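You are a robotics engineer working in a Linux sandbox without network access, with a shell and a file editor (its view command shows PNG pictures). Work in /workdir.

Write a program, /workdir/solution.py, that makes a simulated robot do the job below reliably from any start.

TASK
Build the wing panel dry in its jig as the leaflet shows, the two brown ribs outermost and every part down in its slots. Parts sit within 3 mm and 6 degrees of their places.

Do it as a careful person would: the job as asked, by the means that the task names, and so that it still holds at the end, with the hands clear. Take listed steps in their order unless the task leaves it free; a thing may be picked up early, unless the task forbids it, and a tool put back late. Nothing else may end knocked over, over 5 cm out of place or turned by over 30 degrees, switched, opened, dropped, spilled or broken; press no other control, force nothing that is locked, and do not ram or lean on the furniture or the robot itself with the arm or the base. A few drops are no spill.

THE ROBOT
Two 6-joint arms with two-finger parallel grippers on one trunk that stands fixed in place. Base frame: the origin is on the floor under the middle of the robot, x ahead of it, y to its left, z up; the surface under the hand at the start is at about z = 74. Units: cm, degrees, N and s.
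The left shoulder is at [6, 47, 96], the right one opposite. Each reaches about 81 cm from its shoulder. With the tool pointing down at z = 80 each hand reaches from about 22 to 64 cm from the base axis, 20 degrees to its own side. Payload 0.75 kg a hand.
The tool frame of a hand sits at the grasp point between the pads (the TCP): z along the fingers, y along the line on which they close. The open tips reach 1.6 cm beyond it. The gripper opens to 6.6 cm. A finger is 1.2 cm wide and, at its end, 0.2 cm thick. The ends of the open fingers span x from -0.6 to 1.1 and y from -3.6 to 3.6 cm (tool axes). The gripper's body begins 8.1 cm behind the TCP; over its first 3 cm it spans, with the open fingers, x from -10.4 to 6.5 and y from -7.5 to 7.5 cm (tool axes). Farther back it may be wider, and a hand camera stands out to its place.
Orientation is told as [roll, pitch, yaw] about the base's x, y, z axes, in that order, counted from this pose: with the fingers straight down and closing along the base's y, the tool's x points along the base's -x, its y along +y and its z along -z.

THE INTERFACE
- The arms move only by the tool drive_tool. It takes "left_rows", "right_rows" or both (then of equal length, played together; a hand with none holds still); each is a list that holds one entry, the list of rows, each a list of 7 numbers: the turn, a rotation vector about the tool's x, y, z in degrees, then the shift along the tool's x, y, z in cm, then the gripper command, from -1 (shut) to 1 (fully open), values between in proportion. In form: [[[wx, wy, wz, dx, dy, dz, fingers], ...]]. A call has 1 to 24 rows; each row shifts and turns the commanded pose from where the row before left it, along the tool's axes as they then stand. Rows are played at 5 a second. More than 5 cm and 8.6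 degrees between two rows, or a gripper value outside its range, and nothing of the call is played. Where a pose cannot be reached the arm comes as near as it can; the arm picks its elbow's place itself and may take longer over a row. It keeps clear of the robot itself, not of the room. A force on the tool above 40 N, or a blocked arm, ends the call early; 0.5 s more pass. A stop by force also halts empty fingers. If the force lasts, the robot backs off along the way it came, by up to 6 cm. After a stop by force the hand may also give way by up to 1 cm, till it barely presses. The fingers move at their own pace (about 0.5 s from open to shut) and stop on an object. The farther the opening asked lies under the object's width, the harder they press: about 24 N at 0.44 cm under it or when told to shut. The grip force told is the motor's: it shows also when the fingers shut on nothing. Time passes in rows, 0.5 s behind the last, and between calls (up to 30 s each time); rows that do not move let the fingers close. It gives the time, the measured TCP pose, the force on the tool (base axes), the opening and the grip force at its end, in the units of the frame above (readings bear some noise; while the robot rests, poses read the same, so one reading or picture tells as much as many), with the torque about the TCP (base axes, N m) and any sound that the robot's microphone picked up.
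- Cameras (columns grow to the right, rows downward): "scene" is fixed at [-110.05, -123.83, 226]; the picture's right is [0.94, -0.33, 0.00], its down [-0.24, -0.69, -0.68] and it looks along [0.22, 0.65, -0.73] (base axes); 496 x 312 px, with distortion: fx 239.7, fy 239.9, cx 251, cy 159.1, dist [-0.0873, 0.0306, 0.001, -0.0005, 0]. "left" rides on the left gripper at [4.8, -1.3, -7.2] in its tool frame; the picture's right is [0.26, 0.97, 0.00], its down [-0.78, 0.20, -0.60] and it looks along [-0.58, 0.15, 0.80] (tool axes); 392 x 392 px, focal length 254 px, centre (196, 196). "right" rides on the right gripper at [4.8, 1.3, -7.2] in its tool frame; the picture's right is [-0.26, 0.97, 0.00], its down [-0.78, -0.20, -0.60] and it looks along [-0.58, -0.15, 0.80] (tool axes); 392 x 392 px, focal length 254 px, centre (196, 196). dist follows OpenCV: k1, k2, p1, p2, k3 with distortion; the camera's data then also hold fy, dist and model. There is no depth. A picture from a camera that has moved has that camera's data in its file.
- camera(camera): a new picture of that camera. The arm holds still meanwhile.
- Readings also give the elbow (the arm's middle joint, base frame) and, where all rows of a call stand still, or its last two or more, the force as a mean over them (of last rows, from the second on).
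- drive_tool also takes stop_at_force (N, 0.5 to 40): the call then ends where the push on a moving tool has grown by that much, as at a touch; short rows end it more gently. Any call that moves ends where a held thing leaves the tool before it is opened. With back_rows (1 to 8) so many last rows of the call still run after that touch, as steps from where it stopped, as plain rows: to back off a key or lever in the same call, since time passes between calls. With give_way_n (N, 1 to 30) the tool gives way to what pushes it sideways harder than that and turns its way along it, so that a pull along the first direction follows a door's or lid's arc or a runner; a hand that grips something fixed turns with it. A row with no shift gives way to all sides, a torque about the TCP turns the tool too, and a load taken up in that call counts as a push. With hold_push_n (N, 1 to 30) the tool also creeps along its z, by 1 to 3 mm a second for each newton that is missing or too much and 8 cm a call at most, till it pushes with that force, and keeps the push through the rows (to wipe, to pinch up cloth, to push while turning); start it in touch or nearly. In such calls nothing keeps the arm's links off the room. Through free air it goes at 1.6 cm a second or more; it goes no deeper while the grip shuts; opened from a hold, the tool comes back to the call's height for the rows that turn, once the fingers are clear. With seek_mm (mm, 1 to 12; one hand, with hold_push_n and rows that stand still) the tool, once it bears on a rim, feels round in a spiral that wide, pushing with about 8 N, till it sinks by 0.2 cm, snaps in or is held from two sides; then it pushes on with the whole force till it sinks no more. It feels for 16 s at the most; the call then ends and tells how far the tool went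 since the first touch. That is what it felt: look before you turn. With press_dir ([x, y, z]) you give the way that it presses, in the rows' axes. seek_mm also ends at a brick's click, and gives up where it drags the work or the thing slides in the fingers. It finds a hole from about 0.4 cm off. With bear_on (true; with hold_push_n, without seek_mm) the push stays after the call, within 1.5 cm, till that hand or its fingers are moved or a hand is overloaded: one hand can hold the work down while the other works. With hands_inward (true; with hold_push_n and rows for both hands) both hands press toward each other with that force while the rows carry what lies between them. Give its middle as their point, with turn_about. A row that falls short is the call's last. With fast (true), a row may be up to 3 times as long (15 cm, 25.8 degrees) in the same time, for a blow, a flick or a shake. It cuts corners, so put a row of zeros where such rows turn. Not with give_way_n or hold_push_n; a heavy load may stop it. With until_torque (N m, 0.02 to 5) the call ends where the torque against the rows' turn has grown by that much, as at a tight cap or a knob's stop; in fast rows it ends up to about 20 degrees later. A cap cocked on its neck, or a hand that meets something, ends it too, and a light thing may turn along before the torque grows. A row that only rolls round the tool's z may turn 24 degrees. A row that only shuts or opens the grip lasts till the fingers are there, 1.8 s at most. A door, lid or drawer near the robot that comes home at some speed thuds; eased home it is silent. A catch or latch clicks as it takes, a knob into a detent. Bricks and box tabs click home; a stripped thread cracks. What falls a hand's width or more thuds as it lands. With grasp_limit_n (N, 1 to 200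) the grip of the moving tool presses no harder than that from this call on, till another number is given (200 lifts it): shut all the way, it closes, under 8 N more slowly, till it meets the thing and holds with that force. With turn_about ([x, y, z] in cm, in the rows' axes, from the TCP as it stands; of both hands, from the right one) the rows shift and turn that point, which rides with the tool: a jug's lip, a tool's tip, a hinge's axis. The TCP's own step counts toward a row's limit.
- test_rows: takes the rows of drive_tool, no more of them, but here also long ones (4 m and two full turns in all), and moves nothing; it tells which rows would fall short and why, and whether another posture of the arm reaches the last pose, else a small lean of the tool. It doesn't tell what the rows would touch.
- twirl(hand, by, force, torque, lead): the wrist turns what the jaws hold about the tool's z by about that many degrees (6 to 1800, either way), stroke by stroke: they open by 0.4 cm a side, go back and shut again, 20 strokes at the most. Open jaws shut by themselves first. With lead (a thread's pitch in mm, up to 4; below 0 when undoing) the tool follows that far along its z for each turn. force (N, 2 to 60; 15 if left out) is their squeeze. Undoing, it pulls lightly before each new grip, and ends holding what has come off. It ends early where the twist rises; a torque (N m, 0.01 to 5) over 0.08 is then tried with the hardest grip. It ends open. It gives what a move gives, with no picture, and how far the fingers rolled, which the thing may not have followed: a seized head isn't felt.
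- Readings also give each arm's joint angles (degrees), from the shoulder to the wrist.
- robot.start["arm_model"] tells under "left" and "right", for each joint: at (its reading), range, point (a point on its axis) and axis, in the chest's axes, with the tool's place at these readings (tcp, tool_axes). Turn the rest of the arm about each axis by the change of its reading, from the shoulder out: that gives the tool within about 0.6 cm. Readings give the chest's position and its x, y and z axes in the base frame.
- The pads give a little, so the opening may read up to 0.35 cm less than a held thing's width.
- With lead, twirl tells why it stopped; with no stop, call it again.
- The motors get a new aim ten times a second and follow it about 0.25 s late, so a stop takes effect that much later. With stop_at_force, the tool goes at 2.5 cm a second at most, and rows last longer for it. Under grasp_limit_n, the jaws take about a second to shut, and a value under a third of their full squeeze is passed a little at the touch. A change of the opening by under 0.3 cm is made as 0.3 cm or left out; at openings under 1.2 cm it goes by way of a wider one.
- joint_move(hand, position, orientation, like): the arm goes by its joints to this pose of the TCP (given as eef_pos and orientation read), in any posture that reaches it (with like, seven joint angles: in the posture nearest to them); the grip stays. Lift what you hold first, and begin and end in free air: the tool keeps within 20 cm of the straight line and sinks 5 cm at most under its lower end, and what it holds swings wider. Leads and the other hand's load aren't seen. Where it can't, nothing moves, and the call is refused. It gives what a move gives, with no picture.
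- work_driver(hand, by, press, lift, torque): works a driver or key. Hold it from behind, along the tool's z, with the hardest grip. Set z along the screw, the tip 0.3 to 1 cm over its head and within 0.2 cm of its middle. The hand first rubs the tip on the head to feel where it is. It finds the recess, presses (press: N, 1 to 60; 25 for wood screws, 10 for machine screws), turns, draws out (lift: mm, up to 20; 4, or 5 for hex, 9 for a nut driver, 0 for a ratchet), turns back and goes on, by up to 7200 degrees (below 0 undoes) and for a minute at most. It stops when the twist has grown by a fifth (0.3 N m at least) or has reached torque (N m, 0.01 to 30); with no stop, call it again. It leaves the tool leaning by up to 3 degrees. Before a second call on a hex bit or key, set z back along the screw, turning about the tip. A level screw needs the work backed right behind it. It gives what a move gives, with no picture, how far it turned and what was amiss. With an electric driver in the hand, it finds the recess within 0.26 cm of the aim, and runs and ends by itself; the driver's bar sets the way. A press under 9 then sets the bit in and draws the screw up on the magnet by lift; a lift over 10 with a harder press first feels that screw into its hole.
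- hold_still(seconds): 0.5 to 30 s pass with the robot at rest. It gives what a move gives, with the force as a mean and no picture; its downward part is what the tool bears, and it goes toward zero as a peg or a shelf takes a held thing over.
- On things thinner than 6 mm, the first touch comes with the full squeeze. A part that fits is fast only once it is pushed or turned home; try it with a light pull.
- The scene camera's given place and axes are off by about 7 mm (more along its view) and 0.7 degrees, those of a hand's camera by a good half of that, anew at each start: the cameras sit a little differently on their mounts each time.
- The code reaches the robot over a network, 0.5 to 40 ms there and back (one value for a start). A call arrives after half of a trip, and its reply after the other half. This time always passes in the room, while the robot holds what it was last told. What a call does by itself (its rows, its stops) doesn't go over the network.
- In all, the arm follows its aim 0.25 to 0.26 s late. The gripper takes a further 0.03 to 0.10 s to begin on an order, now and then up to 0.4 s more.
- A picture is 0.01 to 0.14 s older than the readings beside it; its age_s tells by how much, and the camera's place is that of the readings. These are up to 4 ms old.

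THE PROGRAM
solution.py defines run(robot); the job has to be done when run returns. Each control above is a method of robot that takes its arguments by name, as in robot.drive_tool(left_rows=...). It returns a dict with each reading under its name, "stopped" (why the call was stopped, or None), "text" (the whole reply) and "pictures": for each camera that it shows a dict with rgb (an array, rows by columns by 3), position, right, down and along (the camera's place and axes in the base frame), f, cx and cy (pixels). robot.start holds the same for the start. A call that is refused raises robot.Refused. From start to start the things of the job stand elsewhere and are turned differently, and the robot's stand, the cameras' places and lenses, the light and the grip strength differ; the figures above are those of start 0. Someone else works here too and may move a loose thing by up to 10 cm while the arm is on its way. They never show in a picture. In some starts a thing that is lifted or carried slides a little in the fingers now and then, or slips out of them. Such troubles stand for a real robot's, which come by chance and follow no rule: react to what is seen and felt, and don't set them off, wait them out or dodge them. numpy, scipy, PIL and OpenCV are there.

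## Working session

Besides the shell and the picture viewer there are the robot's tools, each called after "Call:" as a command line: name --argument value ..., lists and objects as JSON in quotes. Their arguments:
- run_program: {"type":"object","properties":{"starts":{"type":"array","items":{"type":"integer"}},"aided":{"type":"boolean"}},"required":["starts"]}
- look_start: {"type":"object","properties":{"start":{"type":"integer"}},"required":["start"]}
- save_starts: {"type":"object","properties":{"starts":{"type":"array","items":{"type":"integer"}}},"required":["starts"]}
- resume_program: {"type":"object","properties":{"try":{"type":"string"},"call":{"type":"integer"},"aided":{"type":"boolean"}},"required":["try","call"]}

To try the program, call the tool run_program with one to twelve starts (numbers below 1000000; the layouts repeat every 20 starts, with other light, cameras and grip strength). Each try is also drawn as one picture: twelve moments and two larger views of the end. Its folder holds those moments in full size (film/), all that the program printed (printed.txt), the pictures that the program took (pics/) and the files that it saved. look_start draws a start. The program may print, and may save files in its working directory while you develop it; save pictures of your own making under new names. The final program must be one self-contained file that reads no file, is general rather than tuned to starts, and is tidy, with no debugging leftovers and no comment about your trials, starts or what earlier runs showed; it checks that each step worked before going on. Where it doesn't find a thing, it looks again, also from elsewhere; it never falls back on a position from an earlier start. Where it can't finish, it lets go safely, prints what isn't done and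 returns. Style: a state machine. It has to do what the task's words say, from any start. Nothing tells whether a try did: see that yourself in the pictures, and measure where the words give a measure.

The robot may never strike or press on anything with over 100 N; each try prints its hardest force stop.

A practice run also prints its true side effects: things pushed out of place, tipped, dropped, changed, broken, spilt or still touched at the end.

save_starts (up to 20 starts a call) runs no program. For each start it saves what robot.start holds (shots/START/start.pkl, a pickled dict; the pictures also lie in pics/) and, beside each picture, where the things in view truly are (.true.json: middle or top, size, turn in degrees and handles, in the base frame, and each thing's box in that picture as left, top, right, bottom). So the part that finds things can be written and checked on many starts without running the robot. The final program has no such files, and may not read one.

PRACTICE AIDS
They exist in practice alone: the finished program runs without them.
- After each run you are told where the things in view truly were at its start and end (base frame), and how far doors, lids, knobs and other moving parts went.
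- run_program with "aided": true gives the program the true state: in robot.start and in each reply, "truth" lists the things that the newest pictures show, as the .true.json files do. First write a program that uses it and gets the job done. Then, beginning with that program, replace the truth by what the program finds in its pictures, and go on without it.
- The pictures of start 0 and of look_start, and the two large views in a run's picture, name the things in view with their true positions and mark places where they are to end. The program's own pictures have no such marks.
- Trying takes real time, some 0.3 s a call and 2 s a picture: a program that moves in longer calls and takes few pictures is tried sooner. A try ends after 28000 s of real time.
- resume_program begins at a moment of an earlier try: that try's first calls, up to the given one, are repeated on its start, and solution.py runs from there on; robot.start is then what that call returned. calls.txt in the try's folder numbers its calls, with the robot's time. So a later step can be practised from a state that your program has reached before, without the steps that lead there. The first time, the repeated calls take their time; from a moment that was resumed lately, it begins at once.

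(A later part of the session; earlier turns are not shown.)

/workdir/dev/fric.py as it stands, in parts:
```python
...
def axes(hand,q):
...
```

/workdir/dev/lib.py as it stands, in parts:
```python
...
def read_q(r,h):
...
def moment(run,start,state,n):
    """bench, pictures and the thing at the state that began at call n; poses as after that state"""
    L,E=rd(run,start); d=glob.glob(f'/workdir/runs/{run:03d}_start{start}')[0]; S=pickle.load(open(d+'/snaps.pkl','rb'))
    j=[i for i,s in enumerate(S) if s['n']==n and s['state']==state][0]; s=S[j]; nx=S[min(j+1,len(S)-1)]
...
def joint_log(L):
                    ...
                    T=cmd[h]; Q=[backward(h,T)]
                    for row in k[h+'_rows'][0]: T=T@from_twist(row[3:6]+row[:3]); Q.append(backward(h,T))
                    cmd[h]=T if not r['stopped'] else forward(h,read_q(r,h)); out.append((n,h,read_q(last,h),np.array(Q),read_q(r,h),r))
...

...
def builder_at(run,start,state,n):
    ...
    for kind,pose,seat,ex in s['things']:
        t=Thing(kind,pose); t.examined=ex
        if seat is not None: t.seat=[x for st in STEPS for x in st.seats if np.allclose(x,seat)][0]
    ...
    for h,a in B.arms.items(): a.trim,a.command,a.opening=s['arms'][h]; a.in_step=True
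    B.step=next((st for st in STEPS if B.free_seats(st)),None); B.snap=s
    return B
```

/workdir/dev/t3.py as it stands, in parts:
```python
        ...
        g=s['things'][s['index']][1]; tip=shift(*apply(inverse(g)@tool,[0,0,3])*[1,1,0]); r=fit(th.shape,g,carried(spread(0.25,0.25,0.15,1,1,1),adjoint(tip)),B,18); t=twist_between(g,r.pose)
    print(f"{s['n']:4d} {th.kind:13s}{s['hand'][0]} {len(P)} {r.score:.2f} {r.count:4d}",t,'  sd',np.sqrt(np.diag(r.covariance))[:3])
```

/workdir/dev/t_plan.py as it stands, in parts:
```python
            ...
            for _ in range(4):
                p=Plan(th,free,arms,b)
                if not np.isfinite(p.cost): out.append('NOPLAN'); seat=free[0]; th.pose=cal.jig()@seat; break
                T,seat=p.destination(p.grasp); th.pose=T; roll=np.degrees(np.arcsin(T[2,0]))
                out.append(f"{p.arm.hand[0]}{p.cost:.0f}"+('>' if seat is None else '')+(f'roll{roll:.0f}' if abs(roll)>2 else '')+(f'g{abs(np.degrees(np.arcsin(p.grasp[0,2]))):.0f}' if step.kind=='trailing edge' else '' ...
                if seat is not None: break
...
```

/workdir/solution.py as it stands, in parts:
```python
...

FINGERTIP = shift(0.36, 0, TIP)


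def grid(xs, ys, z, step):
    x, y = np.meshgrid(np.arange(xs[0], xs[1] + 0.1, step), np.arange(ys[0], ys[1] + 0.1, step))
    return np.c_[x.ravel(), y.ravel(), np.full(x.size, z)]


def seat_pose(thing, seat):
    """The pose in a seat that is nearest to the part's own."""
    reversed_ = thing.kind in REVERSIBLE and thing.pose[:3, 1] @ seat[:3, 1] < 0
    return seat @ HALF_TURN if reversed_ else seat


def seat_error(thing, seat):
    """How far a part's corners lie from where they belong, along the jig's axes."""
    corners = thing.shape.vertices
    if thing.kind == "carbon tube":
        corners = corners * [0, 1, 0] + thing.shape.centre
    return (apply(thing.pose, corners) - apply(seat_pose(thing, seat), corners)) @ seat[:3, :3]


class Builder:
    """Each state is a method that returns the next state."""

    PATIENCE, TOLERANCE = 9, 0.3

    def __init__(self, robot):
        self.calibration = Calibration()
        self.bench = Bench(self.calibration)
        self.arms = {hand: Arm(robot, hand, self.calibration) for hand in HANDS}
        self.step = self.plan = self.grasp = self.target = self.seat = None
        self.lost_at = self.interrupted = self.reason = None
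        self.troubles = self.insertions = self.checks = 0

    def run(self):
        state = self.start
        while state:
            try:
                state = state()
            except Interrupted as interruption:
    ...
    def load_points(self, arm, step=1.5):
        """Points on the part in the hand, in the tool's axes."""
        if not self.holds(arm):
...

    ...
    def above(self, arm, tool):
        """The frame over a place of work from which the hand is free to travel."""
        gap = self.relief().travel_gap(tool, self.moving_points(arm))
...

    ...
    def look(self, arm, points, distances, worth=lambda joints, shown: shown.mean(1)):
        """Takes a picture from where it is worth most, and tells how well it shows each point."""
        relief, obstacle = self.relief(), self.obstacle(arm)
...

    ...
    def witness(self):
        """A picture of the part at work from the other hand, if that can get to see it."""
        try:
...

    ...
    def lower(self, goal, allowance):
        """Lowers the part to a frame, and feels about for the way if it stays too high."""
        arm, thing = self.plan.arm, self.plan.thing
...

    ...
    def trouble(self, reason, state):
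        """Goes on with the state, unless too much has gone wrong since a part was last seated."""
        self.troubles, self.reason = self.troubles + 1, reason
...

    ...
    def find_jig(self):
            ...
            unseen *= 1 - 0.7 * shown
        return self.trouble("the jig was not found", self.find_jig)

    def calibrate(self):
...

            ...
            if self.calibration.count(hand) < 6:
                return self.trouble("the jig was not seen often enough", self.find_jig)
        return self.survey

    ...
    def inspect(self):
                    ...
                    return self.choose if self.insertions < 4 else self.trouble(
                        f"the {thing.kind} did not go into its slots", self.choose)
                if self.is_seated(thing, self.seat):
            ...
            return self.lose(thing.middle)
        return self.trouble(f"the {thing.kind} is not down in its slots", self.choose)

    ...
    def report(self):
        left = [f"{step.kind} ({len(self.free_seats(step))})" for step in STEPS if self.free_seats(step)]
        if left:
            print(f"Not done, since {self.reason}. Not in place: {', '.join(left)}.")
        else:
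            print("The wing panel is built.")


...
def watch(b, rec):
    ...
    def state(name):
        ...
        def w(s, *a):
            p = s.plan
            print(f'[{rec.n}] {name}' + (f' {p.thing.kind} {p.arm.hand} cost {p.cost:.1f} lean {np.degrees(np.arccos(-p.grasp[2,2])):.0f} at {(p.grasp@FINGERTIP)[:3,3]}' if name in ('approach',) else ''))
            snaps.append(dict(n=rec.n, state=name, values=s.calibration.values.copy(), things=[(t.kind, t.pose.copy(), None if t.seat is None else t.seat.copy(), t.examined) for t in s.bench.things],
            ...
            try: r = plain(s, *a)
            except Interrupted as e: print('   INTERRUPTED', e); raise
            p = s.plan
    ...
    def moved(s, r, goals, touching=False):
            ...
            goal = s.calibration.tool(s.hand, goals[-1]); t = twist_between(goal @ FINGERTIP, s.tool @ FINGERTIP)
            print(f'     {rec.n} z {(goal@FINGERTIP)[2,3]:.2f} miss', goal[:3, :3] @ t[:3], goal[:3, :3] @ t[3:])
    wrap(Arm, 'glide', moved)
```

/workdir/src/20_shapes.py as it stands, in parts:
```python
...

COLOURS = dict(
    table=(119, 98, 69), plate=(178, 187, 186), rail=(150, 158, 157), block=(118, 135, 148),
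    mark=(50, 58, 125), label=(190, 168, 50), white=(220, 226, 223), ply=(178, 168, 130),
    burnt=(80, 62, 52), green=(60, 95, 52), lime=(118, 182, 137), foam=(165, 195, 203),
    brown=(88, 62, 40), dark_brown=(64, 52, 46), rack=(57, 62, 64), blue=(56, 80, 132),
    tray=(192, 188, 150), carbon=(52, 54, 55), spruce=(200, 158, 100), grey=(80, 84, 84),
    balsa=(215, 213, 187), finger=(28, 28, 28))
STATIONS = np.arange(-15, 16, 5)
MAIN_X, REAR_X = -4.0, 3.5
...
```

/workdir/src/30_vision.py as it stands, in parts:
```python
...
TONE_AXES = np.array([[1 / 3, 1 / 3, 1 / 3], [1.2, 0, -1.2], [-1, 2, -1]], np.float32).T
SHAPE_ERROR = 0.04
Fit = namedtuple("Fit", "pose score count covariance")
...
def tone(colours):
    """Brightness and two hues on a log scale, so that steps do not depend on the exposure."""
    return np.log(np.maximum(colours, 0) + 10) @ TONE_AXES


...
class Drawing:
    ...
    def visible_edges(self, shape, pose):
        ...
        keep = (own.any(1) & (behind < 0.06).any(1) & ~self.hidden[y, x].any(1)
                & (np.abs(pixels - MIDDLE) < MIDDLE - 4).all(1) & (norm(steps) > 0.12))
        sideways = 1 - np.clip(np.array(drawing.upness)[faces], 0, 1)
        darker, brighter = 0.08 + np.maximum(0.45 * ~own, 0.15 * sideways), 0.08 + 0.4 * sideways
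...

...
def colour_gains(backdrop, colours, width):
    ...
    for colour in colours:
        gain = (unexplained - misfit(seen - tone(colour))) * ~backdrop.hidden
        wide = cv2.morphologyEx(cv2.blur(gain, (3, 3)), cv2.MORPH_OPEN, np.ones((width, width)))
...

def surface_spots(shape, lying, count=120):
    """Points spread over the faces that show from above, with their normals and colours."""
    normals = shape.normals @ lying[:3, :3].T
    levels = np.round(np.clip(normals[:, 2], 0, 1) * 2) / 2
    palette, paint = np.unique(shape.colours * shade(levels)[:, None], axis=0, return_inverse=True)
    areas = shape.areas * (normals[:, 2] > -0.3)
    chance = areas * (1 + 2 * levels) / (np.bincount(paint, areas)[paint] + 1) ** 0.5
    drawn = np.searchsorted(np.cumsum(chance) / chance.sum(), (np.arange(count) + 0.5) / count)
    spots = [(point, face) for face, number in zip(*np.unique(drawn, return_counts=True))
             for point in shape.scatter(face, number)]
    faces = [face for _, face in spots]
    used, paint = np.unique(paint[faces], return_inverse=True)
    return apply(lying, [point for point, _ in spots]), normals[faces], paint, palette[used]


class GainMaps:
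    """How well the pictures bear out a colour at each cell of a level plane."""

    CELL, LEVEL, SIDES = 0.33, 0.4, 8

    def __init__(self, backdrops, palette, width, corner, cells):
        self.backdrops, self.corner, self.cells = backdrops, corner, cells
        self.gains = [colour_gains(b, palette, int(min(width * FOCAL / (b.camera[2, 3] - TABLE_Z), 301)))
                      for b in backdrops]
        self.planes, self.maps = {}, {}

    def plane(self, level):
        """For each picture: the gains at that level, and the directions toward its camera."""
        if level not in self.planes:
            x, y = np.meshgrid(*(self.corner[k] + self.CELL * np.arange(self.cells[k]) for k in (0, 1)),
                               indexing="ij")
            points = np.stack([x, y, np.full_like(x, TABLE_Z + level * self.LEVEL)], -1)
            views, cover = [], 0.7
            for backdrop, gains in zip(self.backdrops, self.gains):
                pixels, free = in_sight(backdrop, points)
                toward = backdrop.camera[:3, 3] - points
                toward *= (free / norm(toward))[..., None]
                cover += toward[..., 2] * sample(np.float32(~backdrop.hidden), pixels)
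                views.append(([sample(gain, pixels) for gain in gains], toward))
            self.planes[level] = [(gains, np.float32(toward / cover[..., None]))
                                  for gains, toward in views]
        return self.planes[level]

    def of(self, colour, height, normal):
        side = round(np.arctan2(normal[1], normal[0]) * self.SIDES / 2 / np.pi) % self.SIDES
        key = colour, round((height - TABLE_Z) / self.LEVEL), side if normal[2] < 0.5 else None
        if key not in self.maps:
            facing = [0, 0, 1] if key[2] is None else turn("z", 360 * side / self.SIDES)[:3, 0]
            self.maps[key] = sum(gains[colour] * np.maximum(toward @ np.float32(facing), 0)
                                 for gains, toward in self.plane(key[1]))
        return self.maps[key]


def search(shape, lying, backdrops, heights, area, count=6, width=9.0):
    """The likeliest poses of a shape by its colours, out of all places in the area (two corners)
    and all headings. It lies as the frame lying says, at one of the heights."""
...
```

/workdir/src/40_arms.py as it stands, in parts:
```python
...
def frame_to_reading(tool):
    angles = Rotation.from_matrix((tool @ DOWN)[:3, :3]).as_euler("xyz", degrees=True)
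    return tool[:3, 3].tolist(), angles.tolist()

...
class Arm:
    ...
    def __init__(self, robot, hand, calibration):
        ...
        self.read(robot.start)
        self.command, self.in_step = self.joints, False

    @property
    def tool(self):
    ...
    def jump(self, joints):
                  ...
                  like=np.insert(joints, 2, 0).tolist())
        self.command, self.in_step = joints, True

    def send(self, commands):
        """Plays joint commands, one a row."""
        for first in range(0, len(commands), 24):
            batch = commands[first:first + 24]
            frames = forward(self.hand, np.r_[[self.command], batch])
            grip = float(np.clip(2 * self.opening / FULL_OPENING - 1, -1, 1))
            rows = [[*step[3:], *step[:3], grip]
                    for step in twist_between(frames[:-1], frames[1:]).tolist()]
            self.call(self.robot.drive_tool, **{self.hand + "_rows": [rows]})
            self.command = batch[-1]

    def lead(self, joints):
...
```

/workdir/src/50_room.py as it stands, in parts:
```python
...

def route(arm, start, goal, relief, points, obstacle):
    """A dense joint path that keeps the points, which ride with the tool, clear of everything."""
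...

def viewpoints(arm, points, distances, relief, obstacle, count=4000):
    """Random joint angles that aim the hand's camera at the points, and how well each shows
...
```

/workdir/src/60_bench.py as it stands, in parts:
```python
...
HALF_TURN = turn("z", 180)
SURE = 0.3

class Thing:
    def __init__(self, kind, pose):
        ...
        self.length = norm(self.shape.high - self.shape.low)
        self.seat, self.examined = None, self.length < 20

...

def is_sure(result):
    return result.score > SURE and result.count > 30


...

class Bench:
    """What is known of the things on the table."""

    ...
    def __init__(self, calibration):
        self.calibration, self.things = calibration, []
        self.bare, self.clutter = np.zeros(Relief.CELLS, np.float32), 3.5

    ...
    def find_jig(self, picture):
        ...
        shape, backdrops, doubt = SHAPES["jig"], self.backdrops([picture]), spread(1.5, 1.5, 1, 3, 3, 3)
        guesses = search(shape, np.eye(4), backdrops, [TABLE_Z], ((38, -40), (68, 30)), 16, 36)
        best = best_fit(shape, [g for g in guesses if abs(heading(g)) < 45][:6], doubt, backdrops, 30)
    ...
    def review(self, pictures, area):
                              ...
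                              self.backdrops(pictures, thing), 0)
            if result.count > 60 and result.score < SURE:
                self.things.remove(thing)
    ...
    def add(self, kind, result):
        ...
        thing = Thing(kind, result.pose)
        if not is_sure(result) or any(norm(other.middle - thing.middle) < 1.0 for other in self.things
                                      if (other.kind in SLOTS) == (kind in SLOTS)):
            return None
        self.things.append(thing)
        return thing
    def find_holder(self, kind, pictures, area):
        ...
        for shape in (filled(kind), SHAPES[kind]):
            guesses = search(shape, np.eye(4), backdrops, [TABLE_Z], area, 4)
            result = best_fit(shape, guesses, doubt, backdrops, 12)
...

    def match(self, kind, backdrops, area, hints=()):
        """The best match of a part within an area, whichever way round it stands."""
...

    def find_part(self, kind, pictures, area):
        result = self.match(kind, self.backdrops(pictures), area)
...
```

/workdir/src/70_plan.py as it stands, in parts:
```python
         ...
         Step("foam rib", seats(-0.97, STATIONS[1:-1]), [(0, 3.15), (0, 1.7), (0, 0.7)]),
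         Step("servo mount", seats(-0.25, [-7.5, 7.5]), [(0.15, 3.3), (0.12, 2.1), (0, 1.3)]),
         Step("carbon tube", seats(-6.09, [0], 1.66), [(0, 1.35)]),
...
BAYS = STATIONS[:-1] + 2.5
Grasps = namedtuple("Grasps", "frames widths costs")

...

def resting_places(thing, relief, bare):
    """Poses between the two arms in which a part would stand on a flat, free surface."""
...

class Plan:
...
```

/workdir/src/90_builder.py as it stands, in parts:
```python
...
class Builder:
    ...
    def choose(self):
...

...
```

```bash
cd /workdir; cp -r src tmp/src_015; python3 - <<'EOF'
import re
def sub(f,a,b,n=1):
    s=open(f).read(); assert s.count(a)>=1,(f,a); open(f,'w').write(s.replace(a,b) if n==0 else s.replace(a,b,n))
f='src/40_arms.py'
sub(f,'''    return tool[:3, 3].tolist(), angles.tolist()''','''    return tool[:3, 3].round(1).tolist(), angles.round(1).tolist()''')
sub(f,'''        self.command, self.in_step = self.joints, False

    @property''','''        self.command, self.in_step = forward(hand, self.joints), False

    @property''')
sub(f,'''            self.command, self.in_step = self.joints, False
            raise''','''            self.command, self.in_step = forward(self.hand, self.joints), False
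            raise''')
sub(f,'''        self.command, self.in_step = joints, True
''','''        self.command, self.in_step = reading_to_frame(position, orientation), True
''')
sub(f,'''        """Plays joint commands, one a row."""
        for first in range(0, len(commands), 24):
            batch = commands[first:first + 24]
            frames = forward(self.hand, np.r_[[self.command], batch])
            grip = float(np.clip(2 * self.opening / FULL_OPENING - 1, -1, 1))
            rows = [[*step[3:], *step[:3], grip]
                    for step in twist_between(frames[:-1], frames[1:]).tolist()]
            self.call(self.robot.drive_tool, **{self.hand + "_rows": [rows]})
            self.command = batch[-1]
''','''        """Plays joint commands, one a row. Rows are rounded as the robot takes them."""
        grip = float(np.clip(2 * self.opening / FULL_OPENING - 1, -1, 1))
        for first in range(0, len(commands), 24):
            command, rows = self.command, []
            for tool in forward(self.hand, commands[first:first + 24]):
                step = twist_between(command, tool).round(2)
                command = command @ from_twist(step)
                rows.append([*np.roll(step, 3).tolist(), grip])
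            self.call(self.robot.drive_tool, **{self.hand + "_rows": [rows]})
            self.command = command
''')
f='src/50_room.py'
s=open(f).read(); a=s.index('def route('); b=s.index('def viewpoints')
s=s[:a]+'''def detours(arm, start, goal, share):
    """Tool frames along ever wider ways between two sets of joint angles. The wrist rises and
    draws in on the way; with a dwell it does so before it sets out."""
    usual = [(0, 0, 0), (3, 0, 0), (3, 4, 0), (7, 2, 0), (7, 9, 0), (5, 0, 0.1), (13, 5, 0), (13, 14, 0)]
    for lift, pull, dwell in [*usual, *RANDOM.uniform((2, -7, 0), (24, 22, 0.3), (60, 3))]:
        progress = np.clip((share - dwell) / (1 - 2 * dwell), 0, 1)
        direct = arm.calibration.tool(arm.hand, start + progress[:, None] * (goal - start))
        wrists = apply(direct, [0, 0, -WRIST_TO_TCP])
        inward = (shoulder(arm.hand)[:3, 3] - wrists) * [1, 1, 0]
        wrists += np.sin(np.pi * share)[:, None] ** 0.6 * (pull * inward / norm(inward)[:, None]
                                                           + [0, 0, lift])
        swing = heading(direct[-1]) - heading(direct[0])
        rest = twist_between(direct[0], turn("z", -swing) @ direct[-1]) * [0, 0, 0, 1, 1, 1]
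        level = [turn("z", progress * angle) @ direct[0] @ from_twist(progress[:, None] * rest)
                 for angle in (swing - 360 * np.sign(swing), swing)]
        for tools in (*level, direct):
            tools[:, :3, 3] = wrists
            yield tools @ shift(z=WRIST_TO_TCP)


def route(arm, start, goal, relief, points, obstacle):
    """A dense joint path that keeps the points, which ride with the tool, clear of everything."""
    share, ends = np.linspace(0, 1, 61), arm.calibration.tool(arm.hand, np.array([start, goal]))
    room = min(0, joint_room(start), joint_room(goal)) - 2
    gaps = relief.travel_gap(ends, points) - 0.1
    needed = np.minimum(np.minimum(gaps[0] + 8 * share, gaps[1] + 8 * (1 - share)), 1.5)
    apart = min(5, distance_to(obstacle, ends, points).min() - 0.5)
    for tools in detours(arm, start, goal, share):
        path = arm.solve(tools)
        if (joint_room(path).min() > room and np.abs(np.diff(path, axis=0)).max() < 15
                and (relief.travel_gap(tools, points) > needed).all()
                and distance_to(obstacle, tools, points).min() > apart):
            return path
    return None


'''+s[b:]
open(f,'w').write(s)
f='src/20_shapes.py'
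s=open(f).read(); a=s.index('COLOURS = dict('); b=s.index('STATIONS =')
s=s[:a]+'''COLOURS = dict(
    table=(119, 98, 69), plate=(178, 187, 186), rail=(140, 148, 147), block=(118, 135, 148),
    mark=(50, 58, 125), label=(190, 168, 50), white=(220, 226, 223), ply=(178, 168, 130),
    burnt=(80, 62, 52), green=(100, 165, 115), lime=(108, 175, 128), foam=(155, 192, 209),
    brown=(100, 74, 54), dark_brown=(64, 52, 46), rack=(66, 72, 76), blue=(56, 80, 132),
    tray=(192, 188, 150), carbon=(52, 54, 55), spruce=(200, 158, 100), grey=(80, 84, 84),
    balsa=(225, 222, 195), finger=(60, 62, 62))
'''+s[b:]
open(f,'w').write(s)
EOF
cd dev; cat > t_x.py <<'EOF'
from lib import *
B=builder_at(15,6,'carry',858); s=B.snap; th=B.bench.things[s['index']]; arm=B.arms[s['hand']]
B.plan=Plan(th,B.free_seats(B.step),list(B.arms.values()),B.bench,0); B.plan.arm=arm; B.grasp=s['grasp']
T,seat=B.plan.destination(B.grasp,True); goal=arm.solve(B.above(arm,T@B.grasp))
for _ in range(5):
    t=time.time(); p=route(arm,arm.joints,goal,B.relief(),B.moving_points(arm),B.obstacle(arm)); print(p is not None and forward('right',p)[30,:3,3],time.time()-t)
EOF
python3 t_x.py
cat > t_sc.py <<'EOF'
from lib import *
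import lib
run=15; out=[]
if len(sys.argv)>1 and os.environ.get('OLD'): pass
EOF
cat > t_sc.py <<'EOF'
import os
from lib import *
run=int(os.environ.get('RUN',15)); _rd=rd
for start in map(int,sys.argv[1:]):
  S=pickle.load(open(glob.glob(f'/workdir/runs/{run:03d}_start{start}')[0]+'/snaps.pkl','rb'))
  c=_rd(run,start); import lib; lib.rd=lambda *a:c
  for s in S:
    st=s['state']
    if st not in('approach','aim','inspect') or s['index'] is None: continue
    try: b,P,th,s=moment(run,start,st,s['n'])
    except Exception as e: continue
    if not P: continue
    B=b.backdrops(P,th); cal=b.calibration
    tool=cal.tool(s['hand'],read_q([p for p in P if p.hand==s['hand']][0].last,s['hand']))
    if st=='inspect': g=s['target']; r=fit(th.shape,g,spread(0.15,0.15,0.15,1,1,0.7),B,10); st+='S' if s['seat'] is not None else 'R'
    if st=='aim': g=tool@inverse(s['grasp']); r=fit(th.shape,g,carried(spread(0.2,0.04,0.2,0.8,2,0.4),adjoint(s['grasp']@FINGERTIP)),B,25)
    if st=='approach':
        g=s['things'][s['index']][1]; tip=shift(*apply(inverse(g)@tool,[0,0,3])*[1,1,0]); r=fit(th.shape,g,carried(spread(0.25,0.25,0.15,1,1,1),adjoint(tip)),B,18)
    print(start,s['n'],st,th.kind.replace(' ','_'),len(P),f'{r.score:.2f}',r.count,*twist_between(g,r.pose).round(2))
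EOF
cat > t_scs.py <<'EOF'
import sys,numpy as np,collections
D=collections.defaultdict(list)
for l in open(sys.argv[1]):
    w=l.split()
    if len(w)==13: D[w[2],w[3]].append([float(x) for x in w[5:]])
for st in ('approach','aim','inspectR','inspectS'):
    print(st,'; '.join(f"{k[1][:6]} {np.min(np.array(v)[:,0]):.2f}/{np.percentile(np.array(v)[:,0],20):.2f}/{np.median(np.array(v)[:,0]):.2f}" for k,v in sorted(D.items()) if k[0]==st))
EOF
cd ..; time dev/par dev/t_sc.py 0 1 2 3 4 5 6 7 > tmp/sc_new.txt; python3 dev/t_scs.py tmp/sc_new.txt; tail -3 tmp/sc_new.txt
```

```text
[ 45.69 -42.7   91.47] 0.08576393127441406
[ 51.22 -42.51  93.93] 0.08164119720458984
[ 45.71 -42.76  98.37] 0.08592343330383301
[ 44.41 -42.82 100.78] 0.08275961875915527
[ 48.19 -42.92  98.99] 0.09753942489624023
approach carbon 0.40/0.43/0.46; end_ri 0.34/0.37/0.44; foam_r 0.35/0.44/0.50; leadin 0.52/0.55/0.58; main_s 0.72/0.74/0.74; rear_s 0.47/0.57/0.62; servo_ 0.43/0.58/0.64; string 0.47/0.49/0.56; traili 0.75/0.84/0.89
aim carbon 0.61/0.62/0.71; end_ri 0.21/0.40/0.49; foam_r 0.47/0.55/0.58; leadin 0.34/0.40/0.58; main_s 0.63/0.64/0.68; rear_s 0.43/0.49/0.54; servo_ 0.21/0.38/0.45; string 0.53/0.62/0.69; traili 0.39/0.57/0.65
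inspectR end_ri 0.28/0.40/0.45; foam_r 0.36/0.44/0.49; leadin 0.55/0.57/0.63; servo_ 0.56/0.60/0.62; traili 0.77/0.77/0.77
inspectS carbon 0.51/0.56/0.58; end_ri 0.36/0.42/0.45; foam_r 0.33/0.41/0.44; leadin 0.45/0.46/0.48; main_s 0.55/0.57/0.61; rear_s 0.52/0.55/0.57; servo_ 0.15/0.32/0.37; string 0.47/0.51/0.55; traili 0.29/0.31/0.52
7 680 approach trailing_edge 1 0.93 182 0.01 0.0 -0.01 -0.03 -0.02 -0.05
7 693 aim trailing_edge 2 0.62 446 -0.01 0.09 -0.04 -0.53 -0.03 0.1
7 710 inspectS trailing_edge 2 0.58 433 0.02 -0.0 0.0 -0.26 -0.0 -0.09
real	1m33.704s
user	2m44.001s
sys	0m17.771s
```

```bash
cd /workdir/dev; cat > t_x.py <<'EOF'
from lib import *
import re
for k in range(8):
    L,E=rd(15,k); last={}
    T=[]
    for name,kk,r in L[-60:]:
        if isinstance(r,dict):
            for t in r.get('truth') or []:
                if t['name'] in NAMES and t['centre'][2]>76.6: last[NAMES[t['name']],round(t['centre'][1]/2.5) if 'rib' in t['name'] or 'servo' in t['name'] else 0]=t
    ribs=[t['centre'][1] for (n,_),t in last.items() if 'rib' in n]; sp=[t['centre'][1] for (n,_),t in last.items() if 'spar' in n]
    y0=np.mean(ribs) if len(ribs)==7 else np.mean(sp)
    txt=open(f'../runs/015_start{k}/notes.txt').read()
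    out=[]
    for kind in ('carbon tube','stringer','leading edge','trailing edge'):
        est=[float(m.split()[1]) for m in re.findall(r'located '+kind+r' \S+ \d+ \[([^\]]*)\]',txt)]
        out.append(f"{kind[:4]} true {last[kind,0]['centre'][1]-y0:+.2f} est {est[-3:]}" if (kind,0) in last else '')
    print(k,len(ribs),' | '.join(out))
EOF
python3 t_x.py; grep -h -A16 "\] check" ../runs/015_start[12]/notes.txt | cut -c1-120
```

```text
0 7 carb true +0.11 est [0.24] | stri true +0.11 est [0.17] | lead true -0.19 est [0.06] | 
1 7 carb true +0.04 est [0.07, 0.06] | stri true -0.06 est [-0.01, 0.01] | lead true +0.04 est [0.01, 0.2, 0.12] | trai true -0.16 est [-0.03, -0.07, -0.14]
2 7 carb true +0.26 est [-0.39, -0.23, -0.27] | stri true -0.14 est [-0.09, 0.11] | lead true +0.06 est [-0.03, 0.13, 0.05] | trai true +0.06 est [-0.05, 0.03, 0.07]
3 7 carb true -0.03 est [0.27, 0.0] | stri true -0.03 est [0.16, 0.01] | lead true -0.13 est [0.01, -0.08] | trai true -0.13 est [0.05, 0.0]
4 7 carb true +0.20 est [-0.13, -0.15] | stri true +0.00 est [0.15, 0.03] | lead true +0.00 est [-0.01, -0.01, -0.0] | trai true +0.00 est [0.23, 0.04]
5 7 carb true +0.10 est [0.21, 0.03] | stri true +0.10 est [-0.01, -0.03] | lead true +0.00 est [0.12, -0.03, 0.03] | trai true +0.00 est [0.11, -0.03]
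6 7 carb true -0.09 est [0.13] | stri true +0.01 est [0.07] | lead true +0.11 est [0.01, 0.42, 0.07] | trai true -38.59 est []
7 7 carb true -0.10 est [0.13, -0.01] | stri true +0.00 est [0.15, 0.02, -0.01] | lead true -0.10 est [-0.09, -0.1, 0.01] | trai true +0.00 est [0.14, -0.02]
[1121] check
   located main spar 0.46 839 [ 0.07  0.15  0.07 -0.55 -0.15  0.09] max [0.09 0.18 0.24]
   located rear spar 0.37 742 [-0.08  0.05  0.22  0.28  0.8  -0.  ] max [0.08 0.05 0.31]
   located foam rib 0.24 482 [ 0.09  0.06  0.14  1.62 -0.38 -0.41] max [0.09 0.1  0.19]
   located foam rib 0.37 494 [ 0.05  0.07 -0.01 -0.16  0.08 -0.07] max [0.06 0.08 0.02]
   located foam rib 0.38 447 [ 0.08  0.05 -0.07 -0.35  0.04 -0.03] max [0.09 0.07 0.07]
   located end rib 0.46 344 [ 0.08 -0.26  0.35  0.42  0.2   0.18] max [0.1  0.29 0.38]
   located foam rib 0.26 481 [ 0.18  0.05 -0.13 -0.07 -0.21  0.25] max [0.18 0.08 0.16]
   located foam rib 0.27 468 [ 0.11 -0.02 -0.1  -0.2   0.54 -0.17] max [0.14 0.03 0.17]
   located carbon tube 0.37 570 [ 0.1   0.06  0.   -0.04  0.04  0.05] max [0.11 0.07 0.01]
   located stringer 0.36 744 [-0.16  0.01  0.1   0.1   0.05  0.21] max [0.22 0.01 0.13]
   located trailing edge 0.29 619 [ 0.14 -0.14  0.04 -0.25 -0.04 -0.11] max [0.17 0.14 0.11]
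   located servo mount 0.2 341 [ 0.09  0.18  0.01 -0.6  -0.7  -0.05] max [0.09 0.21 0.08]
   located end rib 0.41 331 [ 0.17 -0.05 -0.14  0.23  0.01 -0.01] max [0.17 0.06 0.14]
   located servo mount 0.36 303 [ 0.16  0.18 -0.01  0.05 -0.4   0.09] max [0.16 0.18 0.03]
   located leading edge 0.51 565 [ 0.02  0.12  0.02 -0.02 -0.01  0.02] max [0.03 0.12 0.03]
[1134] finish
--
[1060] check
   located main spar 0.47 742 [ 0.01  0.16  0.08 -0.41  0.12  0.01] max [0.02 0.18 0.21]
   located rear spar 0.51 783 [-0.05 -0.1  -0.08 -0.43 -0.05  0.13] max [0.09 0.1  0.21]
   located foam rib 0.37 478 [-0.03  0.09  0.04  0.49  0.24 -0.05] max [0.03 0.1  0.08]
   located end rib 0.61 340 [-0.04  0.02  0.11  0.6   0.36  0.  ] max [0.04 0.02 0.16]
   located foam rib 0.42 505 [-0.    0.03  0.13  0.68 -0.1  -0.37] max [0.01 0.08 0.15]
   located foam rib 0.4 422 [ 0.01  0.12 -0.08  0.08 -0.13 -0.25] max [0.01 0.15 0.1 ]
   located end rib 0.56 342 [ 0.08  0.04 -0.08  0.03 -0.08 -0.33] max [0.08 0.08 0.09]
   located foam rib 0.34 509 [ 0.07  0.15  0.1  -0.53 -0.22 -0.15] max [0.07 0.19 0.13]
   located foam rib 0.33 510 [ 0.03  0.1  -0.06  0.07 -0.13 -0.21] max [0.03 0.12 0.08]
   located carbon tube 0.29 492 [-0.04 -0.27 -0.02 -0.85  0.01  0.13] max [0.08 0.27 0.27]
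   located stringer 0.47 847 [-0.07  0.11 -0.05 -0.19  0.44  0.13] max [0.11 0.11 0.11]
   located leading edge 0.46 514 [ 0.03  0.05 -0.02  0.38  0.07  0.12] max [0.06 0.06 0.12]
   located servo mount 0.25 312 [ 0.09  0.04  0.    0.02 -0.12 -0.11] max [0.09 0.04 0.01]
   located servo mount 0.33 397 [ 0.08  0.17 -0.08 -0.08 -0.06 -0.22] max [0.09 0.18 0.09]
   located trailing edge 0.66 683 [ 0.02  0.07 -0.02  0.29  0.15  0.17] max [0.07 0.08 0.1 ]
[1071] finish
```

```bash
cd /workdir; cat > dev/t_reg.py <<'EOF'
import os
from lib import *
run=int(os.environ.get('RUN',15)); _rd=rd
class Fixed(Picture):
    camera=None
def register(b,p,th,loose):
    back=[Drawing(p,[TABLE]+b.items()[1:]+p.intruders)]; cal=b.calibration
    doubt=cal.doubt(p.hand,p.joints)*loose
    r=fit(SHAPES['jig'],cal.jig(),doubt,back,0)
    q=Fixed.__new__(Fixed); q.__dict__=dict(p.__dict__); q.camera=cal.jig()@inverse(r.pose)@p.camera
    return q,r
for start in map(int,sys.argv[1:]):
  S=pickle.load(open(glob.glob(f'/workdir/runs/{run:03d}_start{start}')[0]+'/snaps.pkl','rb'))
  c=_rd(run,start); import lib; lib.rd=lambda *a:c
  for s in S:
    st=s['state']
    if st not in('inspect','check') or s['index'] is None or s['seat'] is None: continue
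    b,P,th,s=moment(run,start,st,s['n']); cal=b.calibration
    if st=='inspect': th.pose=seat_pose(th,cal.jig()@s['seat']); todo=[(th,s['seat'])]
    else: todo=[(t,x[2]) for t,x in zip(b.things,s['things']) if x[2] is not None]
    for t,x in zip(b.things,s['things']):
        if x[2] is not None: t.pose=seat_pose(t,cal.jig()@x[2])
    R=[register(b,p,th,4) for p in P]
    for th,seat in todo:
        g=seat_pose(th,cal.jig()@seat); o=[]
        for PP in (P,[q for q,r in R]):
            r=fit(th.shape,g,spread(0.15,0.15,0.15,1,1,0.7),b.backdrops(PP,th),10); e=apply(r.pose,th.shape.vertices)-apply(g,th.shape.vertices)
            o+=[r.score,*e.mean(0),*abs(e).max(0)]
        print(start,s['n'],st,th.kind.replace(' ','_'),*np.round(o,2),'|',*[f"{r.score:.2f}/{r.count}/{norm(apply(r.pose@inverse(cal.jig()),th.middle)-th.middle):.2f}" for q,r in R])
EOF
time dev/par dev/t_reg.py 0 1 2 3 4 5 6 7 > tmp/reg.txt; cat > dev/t_regs.py <<'EOF'
import sys,numpy as np,collections
np.set_printoptions(suppress=True,precision=2,linewidth=200)
D=collections.defaultdict(list)
for l in open('/workdir/tmp/reg.txt'):
    w=l.split()
    if '|' in w: D[w[2],w[3]].append([float(x) for x in w[4:18]])
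for k,v in sorted(D.items()):
    v=np.array(v); print(k[0][:3],k[1][:6],len(v),*[f'{np.median(x[:,0]):.2f} sd {np.sqrt((x[:,1:4]**2).mean(0))} p90 {np.percentile(x[:,4:],90,axis=0)}' for x in (v[:,:7],v[:,7:])])
EOF
python3 dev/t_regs.py; grep -e carbon -e stringer tmp/reg.txt | awk '{print $1,$3,$4,$7,$14,$20,$21,$22,$23}' | sort | head -40
```

```text
che carbon 6 0.36 sd [0.09 0.12 0.03] p90 [0.15 0.19 0.17] 0.43 sd [0.07 0.11 0.03] p90 [0.11 0.18 0.11]
che end_ri 12 0.59 sd [0.07 0.04 0.06] p90 [0.11 0.11 0.13] 0.63 sd [0.05 0.03 0.06] p90 [0.09 0.06 0.14]
che foam_r 30 0.36 sd [0.08 0.06 0.07] p90 [0.12 0.12 0.14] 0.40 sd [0.06 0.04 0.07] p90 [0.1  0.1  0.14]
che leadin 6 0.47 sd [0.05 0.06 0.07] p90 [0.14 0.09 0.21] 0.54 sd [0.03 0.06 0.05] p90 [0.07 0.1  0.11]
che main_s 6 0.47 sd [0.05 0.11 0.08] p90 [0.1  0.17 0.27] 0.51 sd [0.03 0.11 0.02] p90 [0.05 0.15 0.14]
che rear_s 6 0.50 sd [0.04 0.08 0.1 ] p90 [0.1  0.12 0.24] 0.57 sd [0.04 0.06 0.04] p90 [0.08 0.08 0.09]
che servo_ 12 0.28 sd [0.08 0.11 0.04] p90 [0.1  0.2  0.11] 0.33 sd [0.07 0.09 0.03] p90 [0.12 0.16 0.11]
che string 6 0.50 sd [0.08 0.06 0.06] p90 [0.14 0.1  0.17] 0.56 sd [0.07 0.06 0.02] p90 [0.1  0.08 0.07]
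che traili 6 0.64 sd [0.05 0.08 0.05] p90 [0.11 0.13 0.11] 0.67 sd [0.04 0.04 0.02] p90 [0.07 0.06 0.08]
ins carbon 8 0.60 sd [0.04 0.1  0.04] p90 [0.1  0.15 0.1 ] 0.60 sd [0.06 0.09 0.04] p90 [0.1  0.12 0.1 ]
ins end_ri 17 0.47 sd [0.05 0.05 0.03] p90 [0.07 0.09 0.07] 0.47 sd [0.04 0.05 0.03] p90 [0.06 0.1  0.05]
ins foam_r 41 0.44 sd [0.04 0.05 0.05] p90 [0.07 0.1  0.1 ] 0.44 sd [0.04 0.05 0.02] p90 [0.07 0.09 0.07]
ins leadin 8 0.48 sd [0.03 0.07 0.04] p90 [0.1  0.11 0.16] 0.49 sd [0.03 0.08 0.07] p90 [0.1  0.15 0.24]
ins main_s 8 0.61 sd [0.03 0.03 0.03] p90 [0.08 0.05 0.08] 0.61 sd [0.02 0.03 0.02] p90 [0.04 0.05 0.04]
ins rear_s 8 0.57 sd [0.02 0.04 0.05] p90 [0.05 0.06 0.08] 0.59 sd [0.02 0.04 0.05] p90 [0.05 0.05 0.09]
ins servo_ 18 0.38 sd [0.15 0.09 0.14] p90 [0.23 0.19 0.14] 0.38 sd [0.14 0.09 0.09] p90 [0.19 0.18 0.12]
ins string 8 0.57 sd [0.07 0.06 0.05] p90 [0.13 0.09 0.1 ] 0.57 sd [0.07 0.08 0.05] p90 [0.14 0.13 0.08]
ins traili 6 0.69 sd [0.03 0.06 0.02] p90 [0.07 0.1  0.08] 0.70 sd [0.03 0.05 0.03] p90 [0.07 0.08 0.1 ]
0 inspect carbon_tube -0.01 0.01 0.43/441/0.02 0.51/514/0.02  
0 inspect stringer 0.11 0.18 0.61/481/0.05 0.53/640/0.08  
1 check carbon_tube 0.08 0.02 0.37/960/0.03 0.44/752/0.06 0.43/602/0.10 0.39/1036/0.28
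1 check stringer 0.03 -0.04 0.37/960/0.03 0.44/752/0.07 0.43/602/0.11 0.39/1036/0.27
1 inspect carbon_tube 0.06 0.05 0.50/378/0.02 0.46/400/0.07  
1 inspect stringer -0.03 -0.06 0.36/361/0.05 0.52/587/0.03  
2 check carbon_tube 0.25 0.25 0.45/954/0.05 0.43/612/0.08 0.38/941/0.07 0.48/901/0.06
2 check stringer -0.11 -0.11 0.45/954/0.05 0.43/612/0.09 0.38/941/0.07 0.48/901/0.07
2 inspect carbon_tube 0.26 0.23 0.45/375/0.08 0.51/673/0.07 0.47/632/0.06 0.49/524/0.08
2 inspect stringer -0.08 -0.11 0.37/513/0.04 0.56/502/0.03  
3 check carbon_tube 0.0 0.02 0.43/833/0.01 0.44/694/0.05 0.48/717/0.03 0.38/594/0.07
3 check stringer 0.0 -0.01 0.43/833/0.02 0.44/694/0.05 0.48/717/0.03 0.38/594/0.06
3 inspect carbon_tube -0.03 -0.0 0.53/385/0.03 0.38/472/0.04  
3 inspect stringer -0.02 -0.0 0.38/520/0.03 0.49/504/0.06  
4 check carbon_tube 0.12 0.11 0.41/899/0.08 0.39/938/0.09 0.43/696/0.06 0.40/889/0.05
4 check stringer 0.08 0.02 0.41/899/0.07 0.39/938/0.09 0.43/696/0.08 0.40/889/0.05
4 inspect carbon_tube 0.0 -0.02 0.44/436/0.04 0.43/704/0.04  
4 inspect stringer 0.05 0.02 0.37/515/0.03 0.44/480/0.06  
5 check carbon_tube 0.03 0.03 0.44/743/0.05 0.43/639/0.08 0.41/758/0.04 0.45/794/0.03
5 check stringer 0.04 0.06 0.44/743/0.04 0.43/639/0.09 0.41/758/0.04 0.45/794/0.02
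5 inspect carbon_tube 0.01 0.02 0.48/433/0.02 0.46/484/0.06  
5 inspect stringer 0.05 0.03 0.34/560/0.04 0.47/407/0.01  
6 inspect carbon_tube -0.09 -0.08 0.52/357/0.05 0.47/563/0.02  
6 inspect stringer -0.01 0.02 0.37/350/0.02 0.43/480/0.04  
7 check carbon_tube -0.0 -0.02 0.39/821/0.03 0.40/768/0.04 0.43/774/0.02 0.41/921/0.05
7 check stringer -0.02 -0.04 0.39/821/0.03 0.40/768/0.03 0.43/774/0.02 0.41/921/0.05
7 inspect carbon_tube -0.05 -0.07 0.47/453/0.02 0.50/498/0.07  
7 inspect stringer 0.02 -0.0 0.33/520/0.04 0.58/477/0.05 0.49/724/0.06 0.45/980/0.03
real	2m0.172s
user	3m19.655s
sys	0m6.761s
```

```bash
cd /workdir; python3 - <<'EOF'
def sub(f,a,b):
    s=open(f).read(); assert s.count(a)==1,(f,a,s.count(a)); open(f,'w').write(s.replace(a,b))
def between(f,a,b,new):
    s=open(f).read(); i=s.index(a); j=s.index(b,i) if b else len(s); open(f,'w').write(s[:i]+new+s[j:])
f='src/30_vision.py'
between(f,'def surface_spots','class GainMaps','''def surface_spots(shape, lying, count=120):
    """Points spread over the faces that show from above, with their normals and colours."""
    normals = shape.normals @ lying[:3, :3].T
    levels = np.round(np.clip(normals[:, 2], 0, 1) * 2) / 2
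    colours = shape.colours * shade(levels)[:, None]
    paint = np.unique(colours, axis=0, return_inverse=True)[1]
    areas = shape.areas * (normals[:, 2] > -0.3)
    chance = areas * (1 + 2 * levels) / (np.bincount(paint, areas)[paint] + 1) ** 0.5
    drawn = np.searchsorted(np.cumsum(chance) / chance.sum(), (np.arange(count) + 0.5) / count)
    spots = [(point, face) for face, number in zip(*np.unique(drawn, return_counts=True))
             for point in shape.scatter(face, number)]
    faces = [face for _, face in spots]
    return apply(lying, [point for point, _ in spots]), normals[faces], list(map(tuple, colours[faces]))


''')
between(f,'class GainMaps',None,'''class GainMaps:
    """How well the pictures bear out a colour at each cell of the level planes over an area."""

    CELL, LEVEL, SIDES = 0.33, 0.4, 8

    def __init__(self, backdrops, palette, width, area, reach):
        self.backdrops, self.palette, self.corner = backdrops, palette, np.array(area[0], float)
        self.cells = np.ceil((area[1] - self.corner) / self.CELL).astype(int)
        self.border = int(reach / self.CELL) + 2
        self.gains = [colour_gains(b, palette, int(min(width * FOCAL / (b.camera[2, 3] - TABLE_Z), 301)))
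                      for b in backdrops]
        self.planes, self.maps = {}, {}

    def plane(self, level):
        """For each picture: where it shows the cells of that level, and the directions toward it."""
        if level not in self.planes:
            x, y = np.meshgrid(*(start + self.CELL * np.arange(-self.border, count + self.border)
                                 for start, count in zip(self.corner, self.cells)), indexing="ij")
            points = np.stack([x, y, np.full_like(x, TABLE_Z + level * self.LEVEL)], -1)
            views, cover = [], 0.7
            for backdrop in self.backdrops:
                pixels, free = in_sight(backdrop, points)
                toward = backdrop.camera[:3, 3] - points
                toward *= (free / norm(toward))[..., None]
                cover += toward[..., 2] * sample(np.float32(~backdrop.hidden), pixels)
                views.append((pixels, toward))
            self.planes[level] = [(pixels, np.float32(toward / cover[..., None])) for pixels, toward in views]
        return self.planes[level]

    def of(self, colour, level, side):
        """The map for a face that looks toward one of the sides, or up if the side is -1."""
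        key = colour, level, side
        if key not in self.maps:
            facing = np.float32([0, 0, 1] if side < 0 else turn("z", 360 * side / self.SIDES)[:3, 0])
            self.maps[key] = sum(sample(gains[colour], pixels) * np.maximum(toward @ facing, 0)
                                 for gains, (pixels, toward) in zip(self.gains, self.plane(level)))
        return self.maps[key]

    def peaks(self, points, normals, paint, count):
        """The best scores, and their places in the area, for coloured points that move as one."""
        steps = np.round(points / [self.CELL, self.CELL, self.LEVEL]).astype(int)
        sides = np.round(np.arctan2(normals[:, 1], normals[:, 0]) * self.SIDES / 2 / np.pi) % self.SIDES
        total, (rows, columns) = np.zeros(self.cells, np.float32), self.cells.tolist()
        for (i, j, level), side, colour in zip((steps + [self.border, self.border, 0]).tolist(),
                                               np.where(normals[:, 2] < 0.5, sides, -1).tolist(), paint):
            total += self.of(colour, level, side)[i:i + rows, j:j + columns]
        cells = np.argwhere((total >= cv2.dilate(total, np.ones((7, 7)))) & (total > 0))
        scores = total[tuple(cells.T)]
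        return [(scores[k], self.corner + self.CELL * cells[k]) for k in np.argsort(-scores)[:count]]


def distinct(shape, candidates, count):
    """The best of some scored poses, with at most two of them in the same place."""
    kept, corners = [], [shape.low, shape.high]
    for score, pose in sorted(candidates, key=lambda candidate: -candidate[0]):
        apart = [norm(apply(pose, corners) - apply(other, corners)).max() for _, other in kept]
        if min(apart, default=9) > 1.6 and sum(distance < 4 for distance in apart) < 2:
            kept.append((score, pose))
        if len(kept) == count:
            break
    return kept


def search(shape, lyings, backdrops, heights, area, count, width=9.0):
    """The likeliest poses of a shape by its colours, out of all places in the area (two corners)
    and all headings. It lies in one of the lyings (frames), at one of the heights over the table."""
    spots = [surface_spots(shape, lying) for lying in lyings]
    palette = sorted({colour for _, _, colours in spots for colour in colours})
    reach = max(norm(points[:, :2]).max() for points, _, _ in spots)
    maps = GainMaps(backdrops, palette, width, area, reach)
    each, found = count if len(lyings) == 1 else 3, []
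    for lying, (points, normals, colours) in zip(lyings, spots):
        paint, candidates = [palette.index(colour) for colour in colours], []
        for turned in turn("z", np.linspace(0, 360, 2 * int(reach * 4.5), endpoint=False)):
            for height in heights:
                peaks = maps.peaks(apply(turned, points) + [0, 0, height], apply(turned, normals), paint, each)
                candidates += [(score, shift(*place, TABLE_Z + height) @ turned @ lying)
                               for score, place in peaks]
        found += distinct(shape, candidates, each)
    return [pose for _, pose in sorted(found, key=lambda candidate: -candidate[0])[:count]]
''')
sub(f,'''(np.abs(pixels - MIDDLE) < MIDDLE - 4).all(1) & (norm(steps) > 0.12))''','''(np.abs(pixels - MIDDLE) < MIDDLE - 4).all(1) & (norm(steps) > 0.12)
                & (norm(points) > SHARP_FROM))''')
sub(f,'SHAPE_ERROR = 0.04','SHAPE_ERROR, SHARP_FROM = 0.04, 4.0')
sub(f,'np.log(np.maximum(colours, 0) + 10) @ TONE_AXES','np.log(np.maximum(colours, 0) + 10) @ TONE_AXES')
sub(f,'seen - tone(colour)','seen - tone(np.float32(colour))')

f='src/60_bench.py'
sub(f,'SURE = 0.3','UPRIGHT = [np.eye(4)]\nSURE, LIKELY = 0.3, 0.24')
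sub(f,'''def is_sure(result):
    return result.score > SURE and result.count > 30
''','''def is_match(result, score=LIKELY):
    return result.score > score and result.count > 30
''')
sub(f,'''class Bench:
''','''def tumbled(kind, tilted):
    """The ways in which a part may lie after a fall: rolled about its length, and maybe tilted."""
    shape = SHAPES[kind]
    size = shape.high - shape.low
    along, across = "xy" if size[0] > size[1] else "yx"
    last_roll = {"carbon tube": 0, "stringer": 90, "main spar": 180, "rear spar": 180}.get(kind, 330)
    turns = [turn(across, np.degrees(rise / size.max())) @ turn(along, roll) @ shift(*-shape.centre)
             for rise in ((0, -2.8, 2.8) if tilted else (0,)) for roll in range(0, last_roll + 1, 30)]
    return [shift(z=-apply(turned, shape.vertices)[:, 2].min()) @ turned for turned in turns]


def about_middle(shape, frames):
    return shift(*shape.centre) @ frames @ shift(*-shape.centre)


def most_upright(kind, pose):
    """Of the poses in which a part looks the same, the one that is nearest to upright."""
    rolls = {"carbon tube": np.arange(360), "stringer": [0, 180]}.get(kind, [0])
    poses = pose @ about_middle(SHAPES[kind], turn("y", rolls))
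    return poses[poses[:, 2, 2].argmax()]


class Bench:
''')
sub(f,'''        self.calibration, self.things = calibration, []
''','''        self.calibration, self.things, self.fallen = calibration, [], set()
''')
sub(f,'search(shape, np.eye(4), backdrops, [TABLE_Z], ((38','search(shape, UPRIGHT, backdrops, [0], ((38')
sub(f,'search(shape, np.eye(4), backdrops, [TABLE_Z], area, 4)','search(shape, UPRIGHT, backdrops, [0], area, 4)')
sub(f,'if result.count > 60 and result.score < SURE:','if result.count > 60 and result.score < LIKELY:')
sub(f,'''        if not is_sure(result) or any(norm(other.middle - thing.middle) < 1.0 for other in self.things
                                      if (other.kind in SLOTS) == (kind in SLOTS)):
            return None
''','''        if not is_match(result, SURE) or any(norm(other.middle - thing.middle) < 1.0 for other in self.things
                                             if (other.kind in SLOTS) == (kind in SLOTS)):
            return None
        thing.examined = thing.length < 20 and kind not in self.fallen
''')
sub(f,'self.seat, self.examined = None, self.length < 20','self.seat, self.examined, self.presses = None, False, 0')
between(f,'    def match(self','    def find_part','''    def match_standing(self, kind, backdrops, area, hints):
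        shape = SHAPES[kind]
        doubt = spread(0.4, 0.8, 0.4, 2, 8, 60 / norm(shape.high - shape.low))
        guesses = search(shape, UPRIGHT, backdrops, [0, 0.6, 1.4], area, 6, 6.0)
        result = best_fit(shape, [*hints, *guesses], doubt, backdrops, 12)
        if not result.count:
            return result
        unrolled = result.pose @ turn("y", np.degrees(np.arcsin(result.pose[2, 0])))
        results = [best_fit(shape, [guess], doubt, backdrops, 12)
                   for guess in (unrolled, unrolled @ HALF_TURN)]
        return max([result, *results],
                   key=lambda result: strength(result) * result.pose[2, 2] ** 4 if result.count else 0)

    def match_fallen(self, kind, backdrops, area):
        """In a small area the part may also lie on top of other things."""
        shape, small = SHAPES[kind], np.ptp(area, axis=0).max() < 45
        size = shape.high - shape.low
        doubt = carried(spread(0.5, 0.5, 0.5, *np.where(size == size.max(), 12, 80 / size.max())),
                        adjoint(shift(*shape.centre)))
        heights = np.arange(0, 5.0 if small else 1.5, 0.7)
        results = [best_fit(shape, [guess], doubt, backdrops, 14)
                   for guess in search(shape, tumbled(kind, small), backdrops, heights, area, 24, 6.0)]
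        flips = about_middle(shape, from_twist(180 * np.eye(6)[[3, 4, 5]]))
        guesses = [guess for result in sorted(results, key=strength)[-3:] if result.count
                   for guess in (result.pose, *result.pose @ flips)]
        return best_fit(shape, guesses, doubt / 2, backdrops, 10)

    def match(self, kind, backdrops, area, hints=()):
        """The best match of a part within an area, whichever way round it is."""
        result = self.match_standing(kind, backdrops, area, hints)
        if kind in self.fallen:
            fallen = self.match_fallen(kind, backdrops, area)
            if strength(fallen) > 1.1 * strength(result):
                result = fallen
        return result._replace(pose=most_upright(kind, result.pose)) if result.count else result

''')

f='src/70_plan.py'
sub(f,'[(0.15, 3.3), (0.12, 2.1), (0, 1.3)]','[(0.15, 3.3), (0.12, 2.45), (-0.15, 2.2), (-0.12, 1.3)]')
between(f,'Grasps = namedtuple','def resting_places','''FINGERTIP = shift(0.36, 0, TIP)
PICK_PLAY, PUT_PLAY, HOVER, STANDOFF = 1.1, 0.2, 4.0, 8.0

# A grasp's frame is that of the tool in the part's axes.
Grasps = namedtuple("Grasps", "frames widths costs")
Grip = namedtuple("Grip", "arm frame width")


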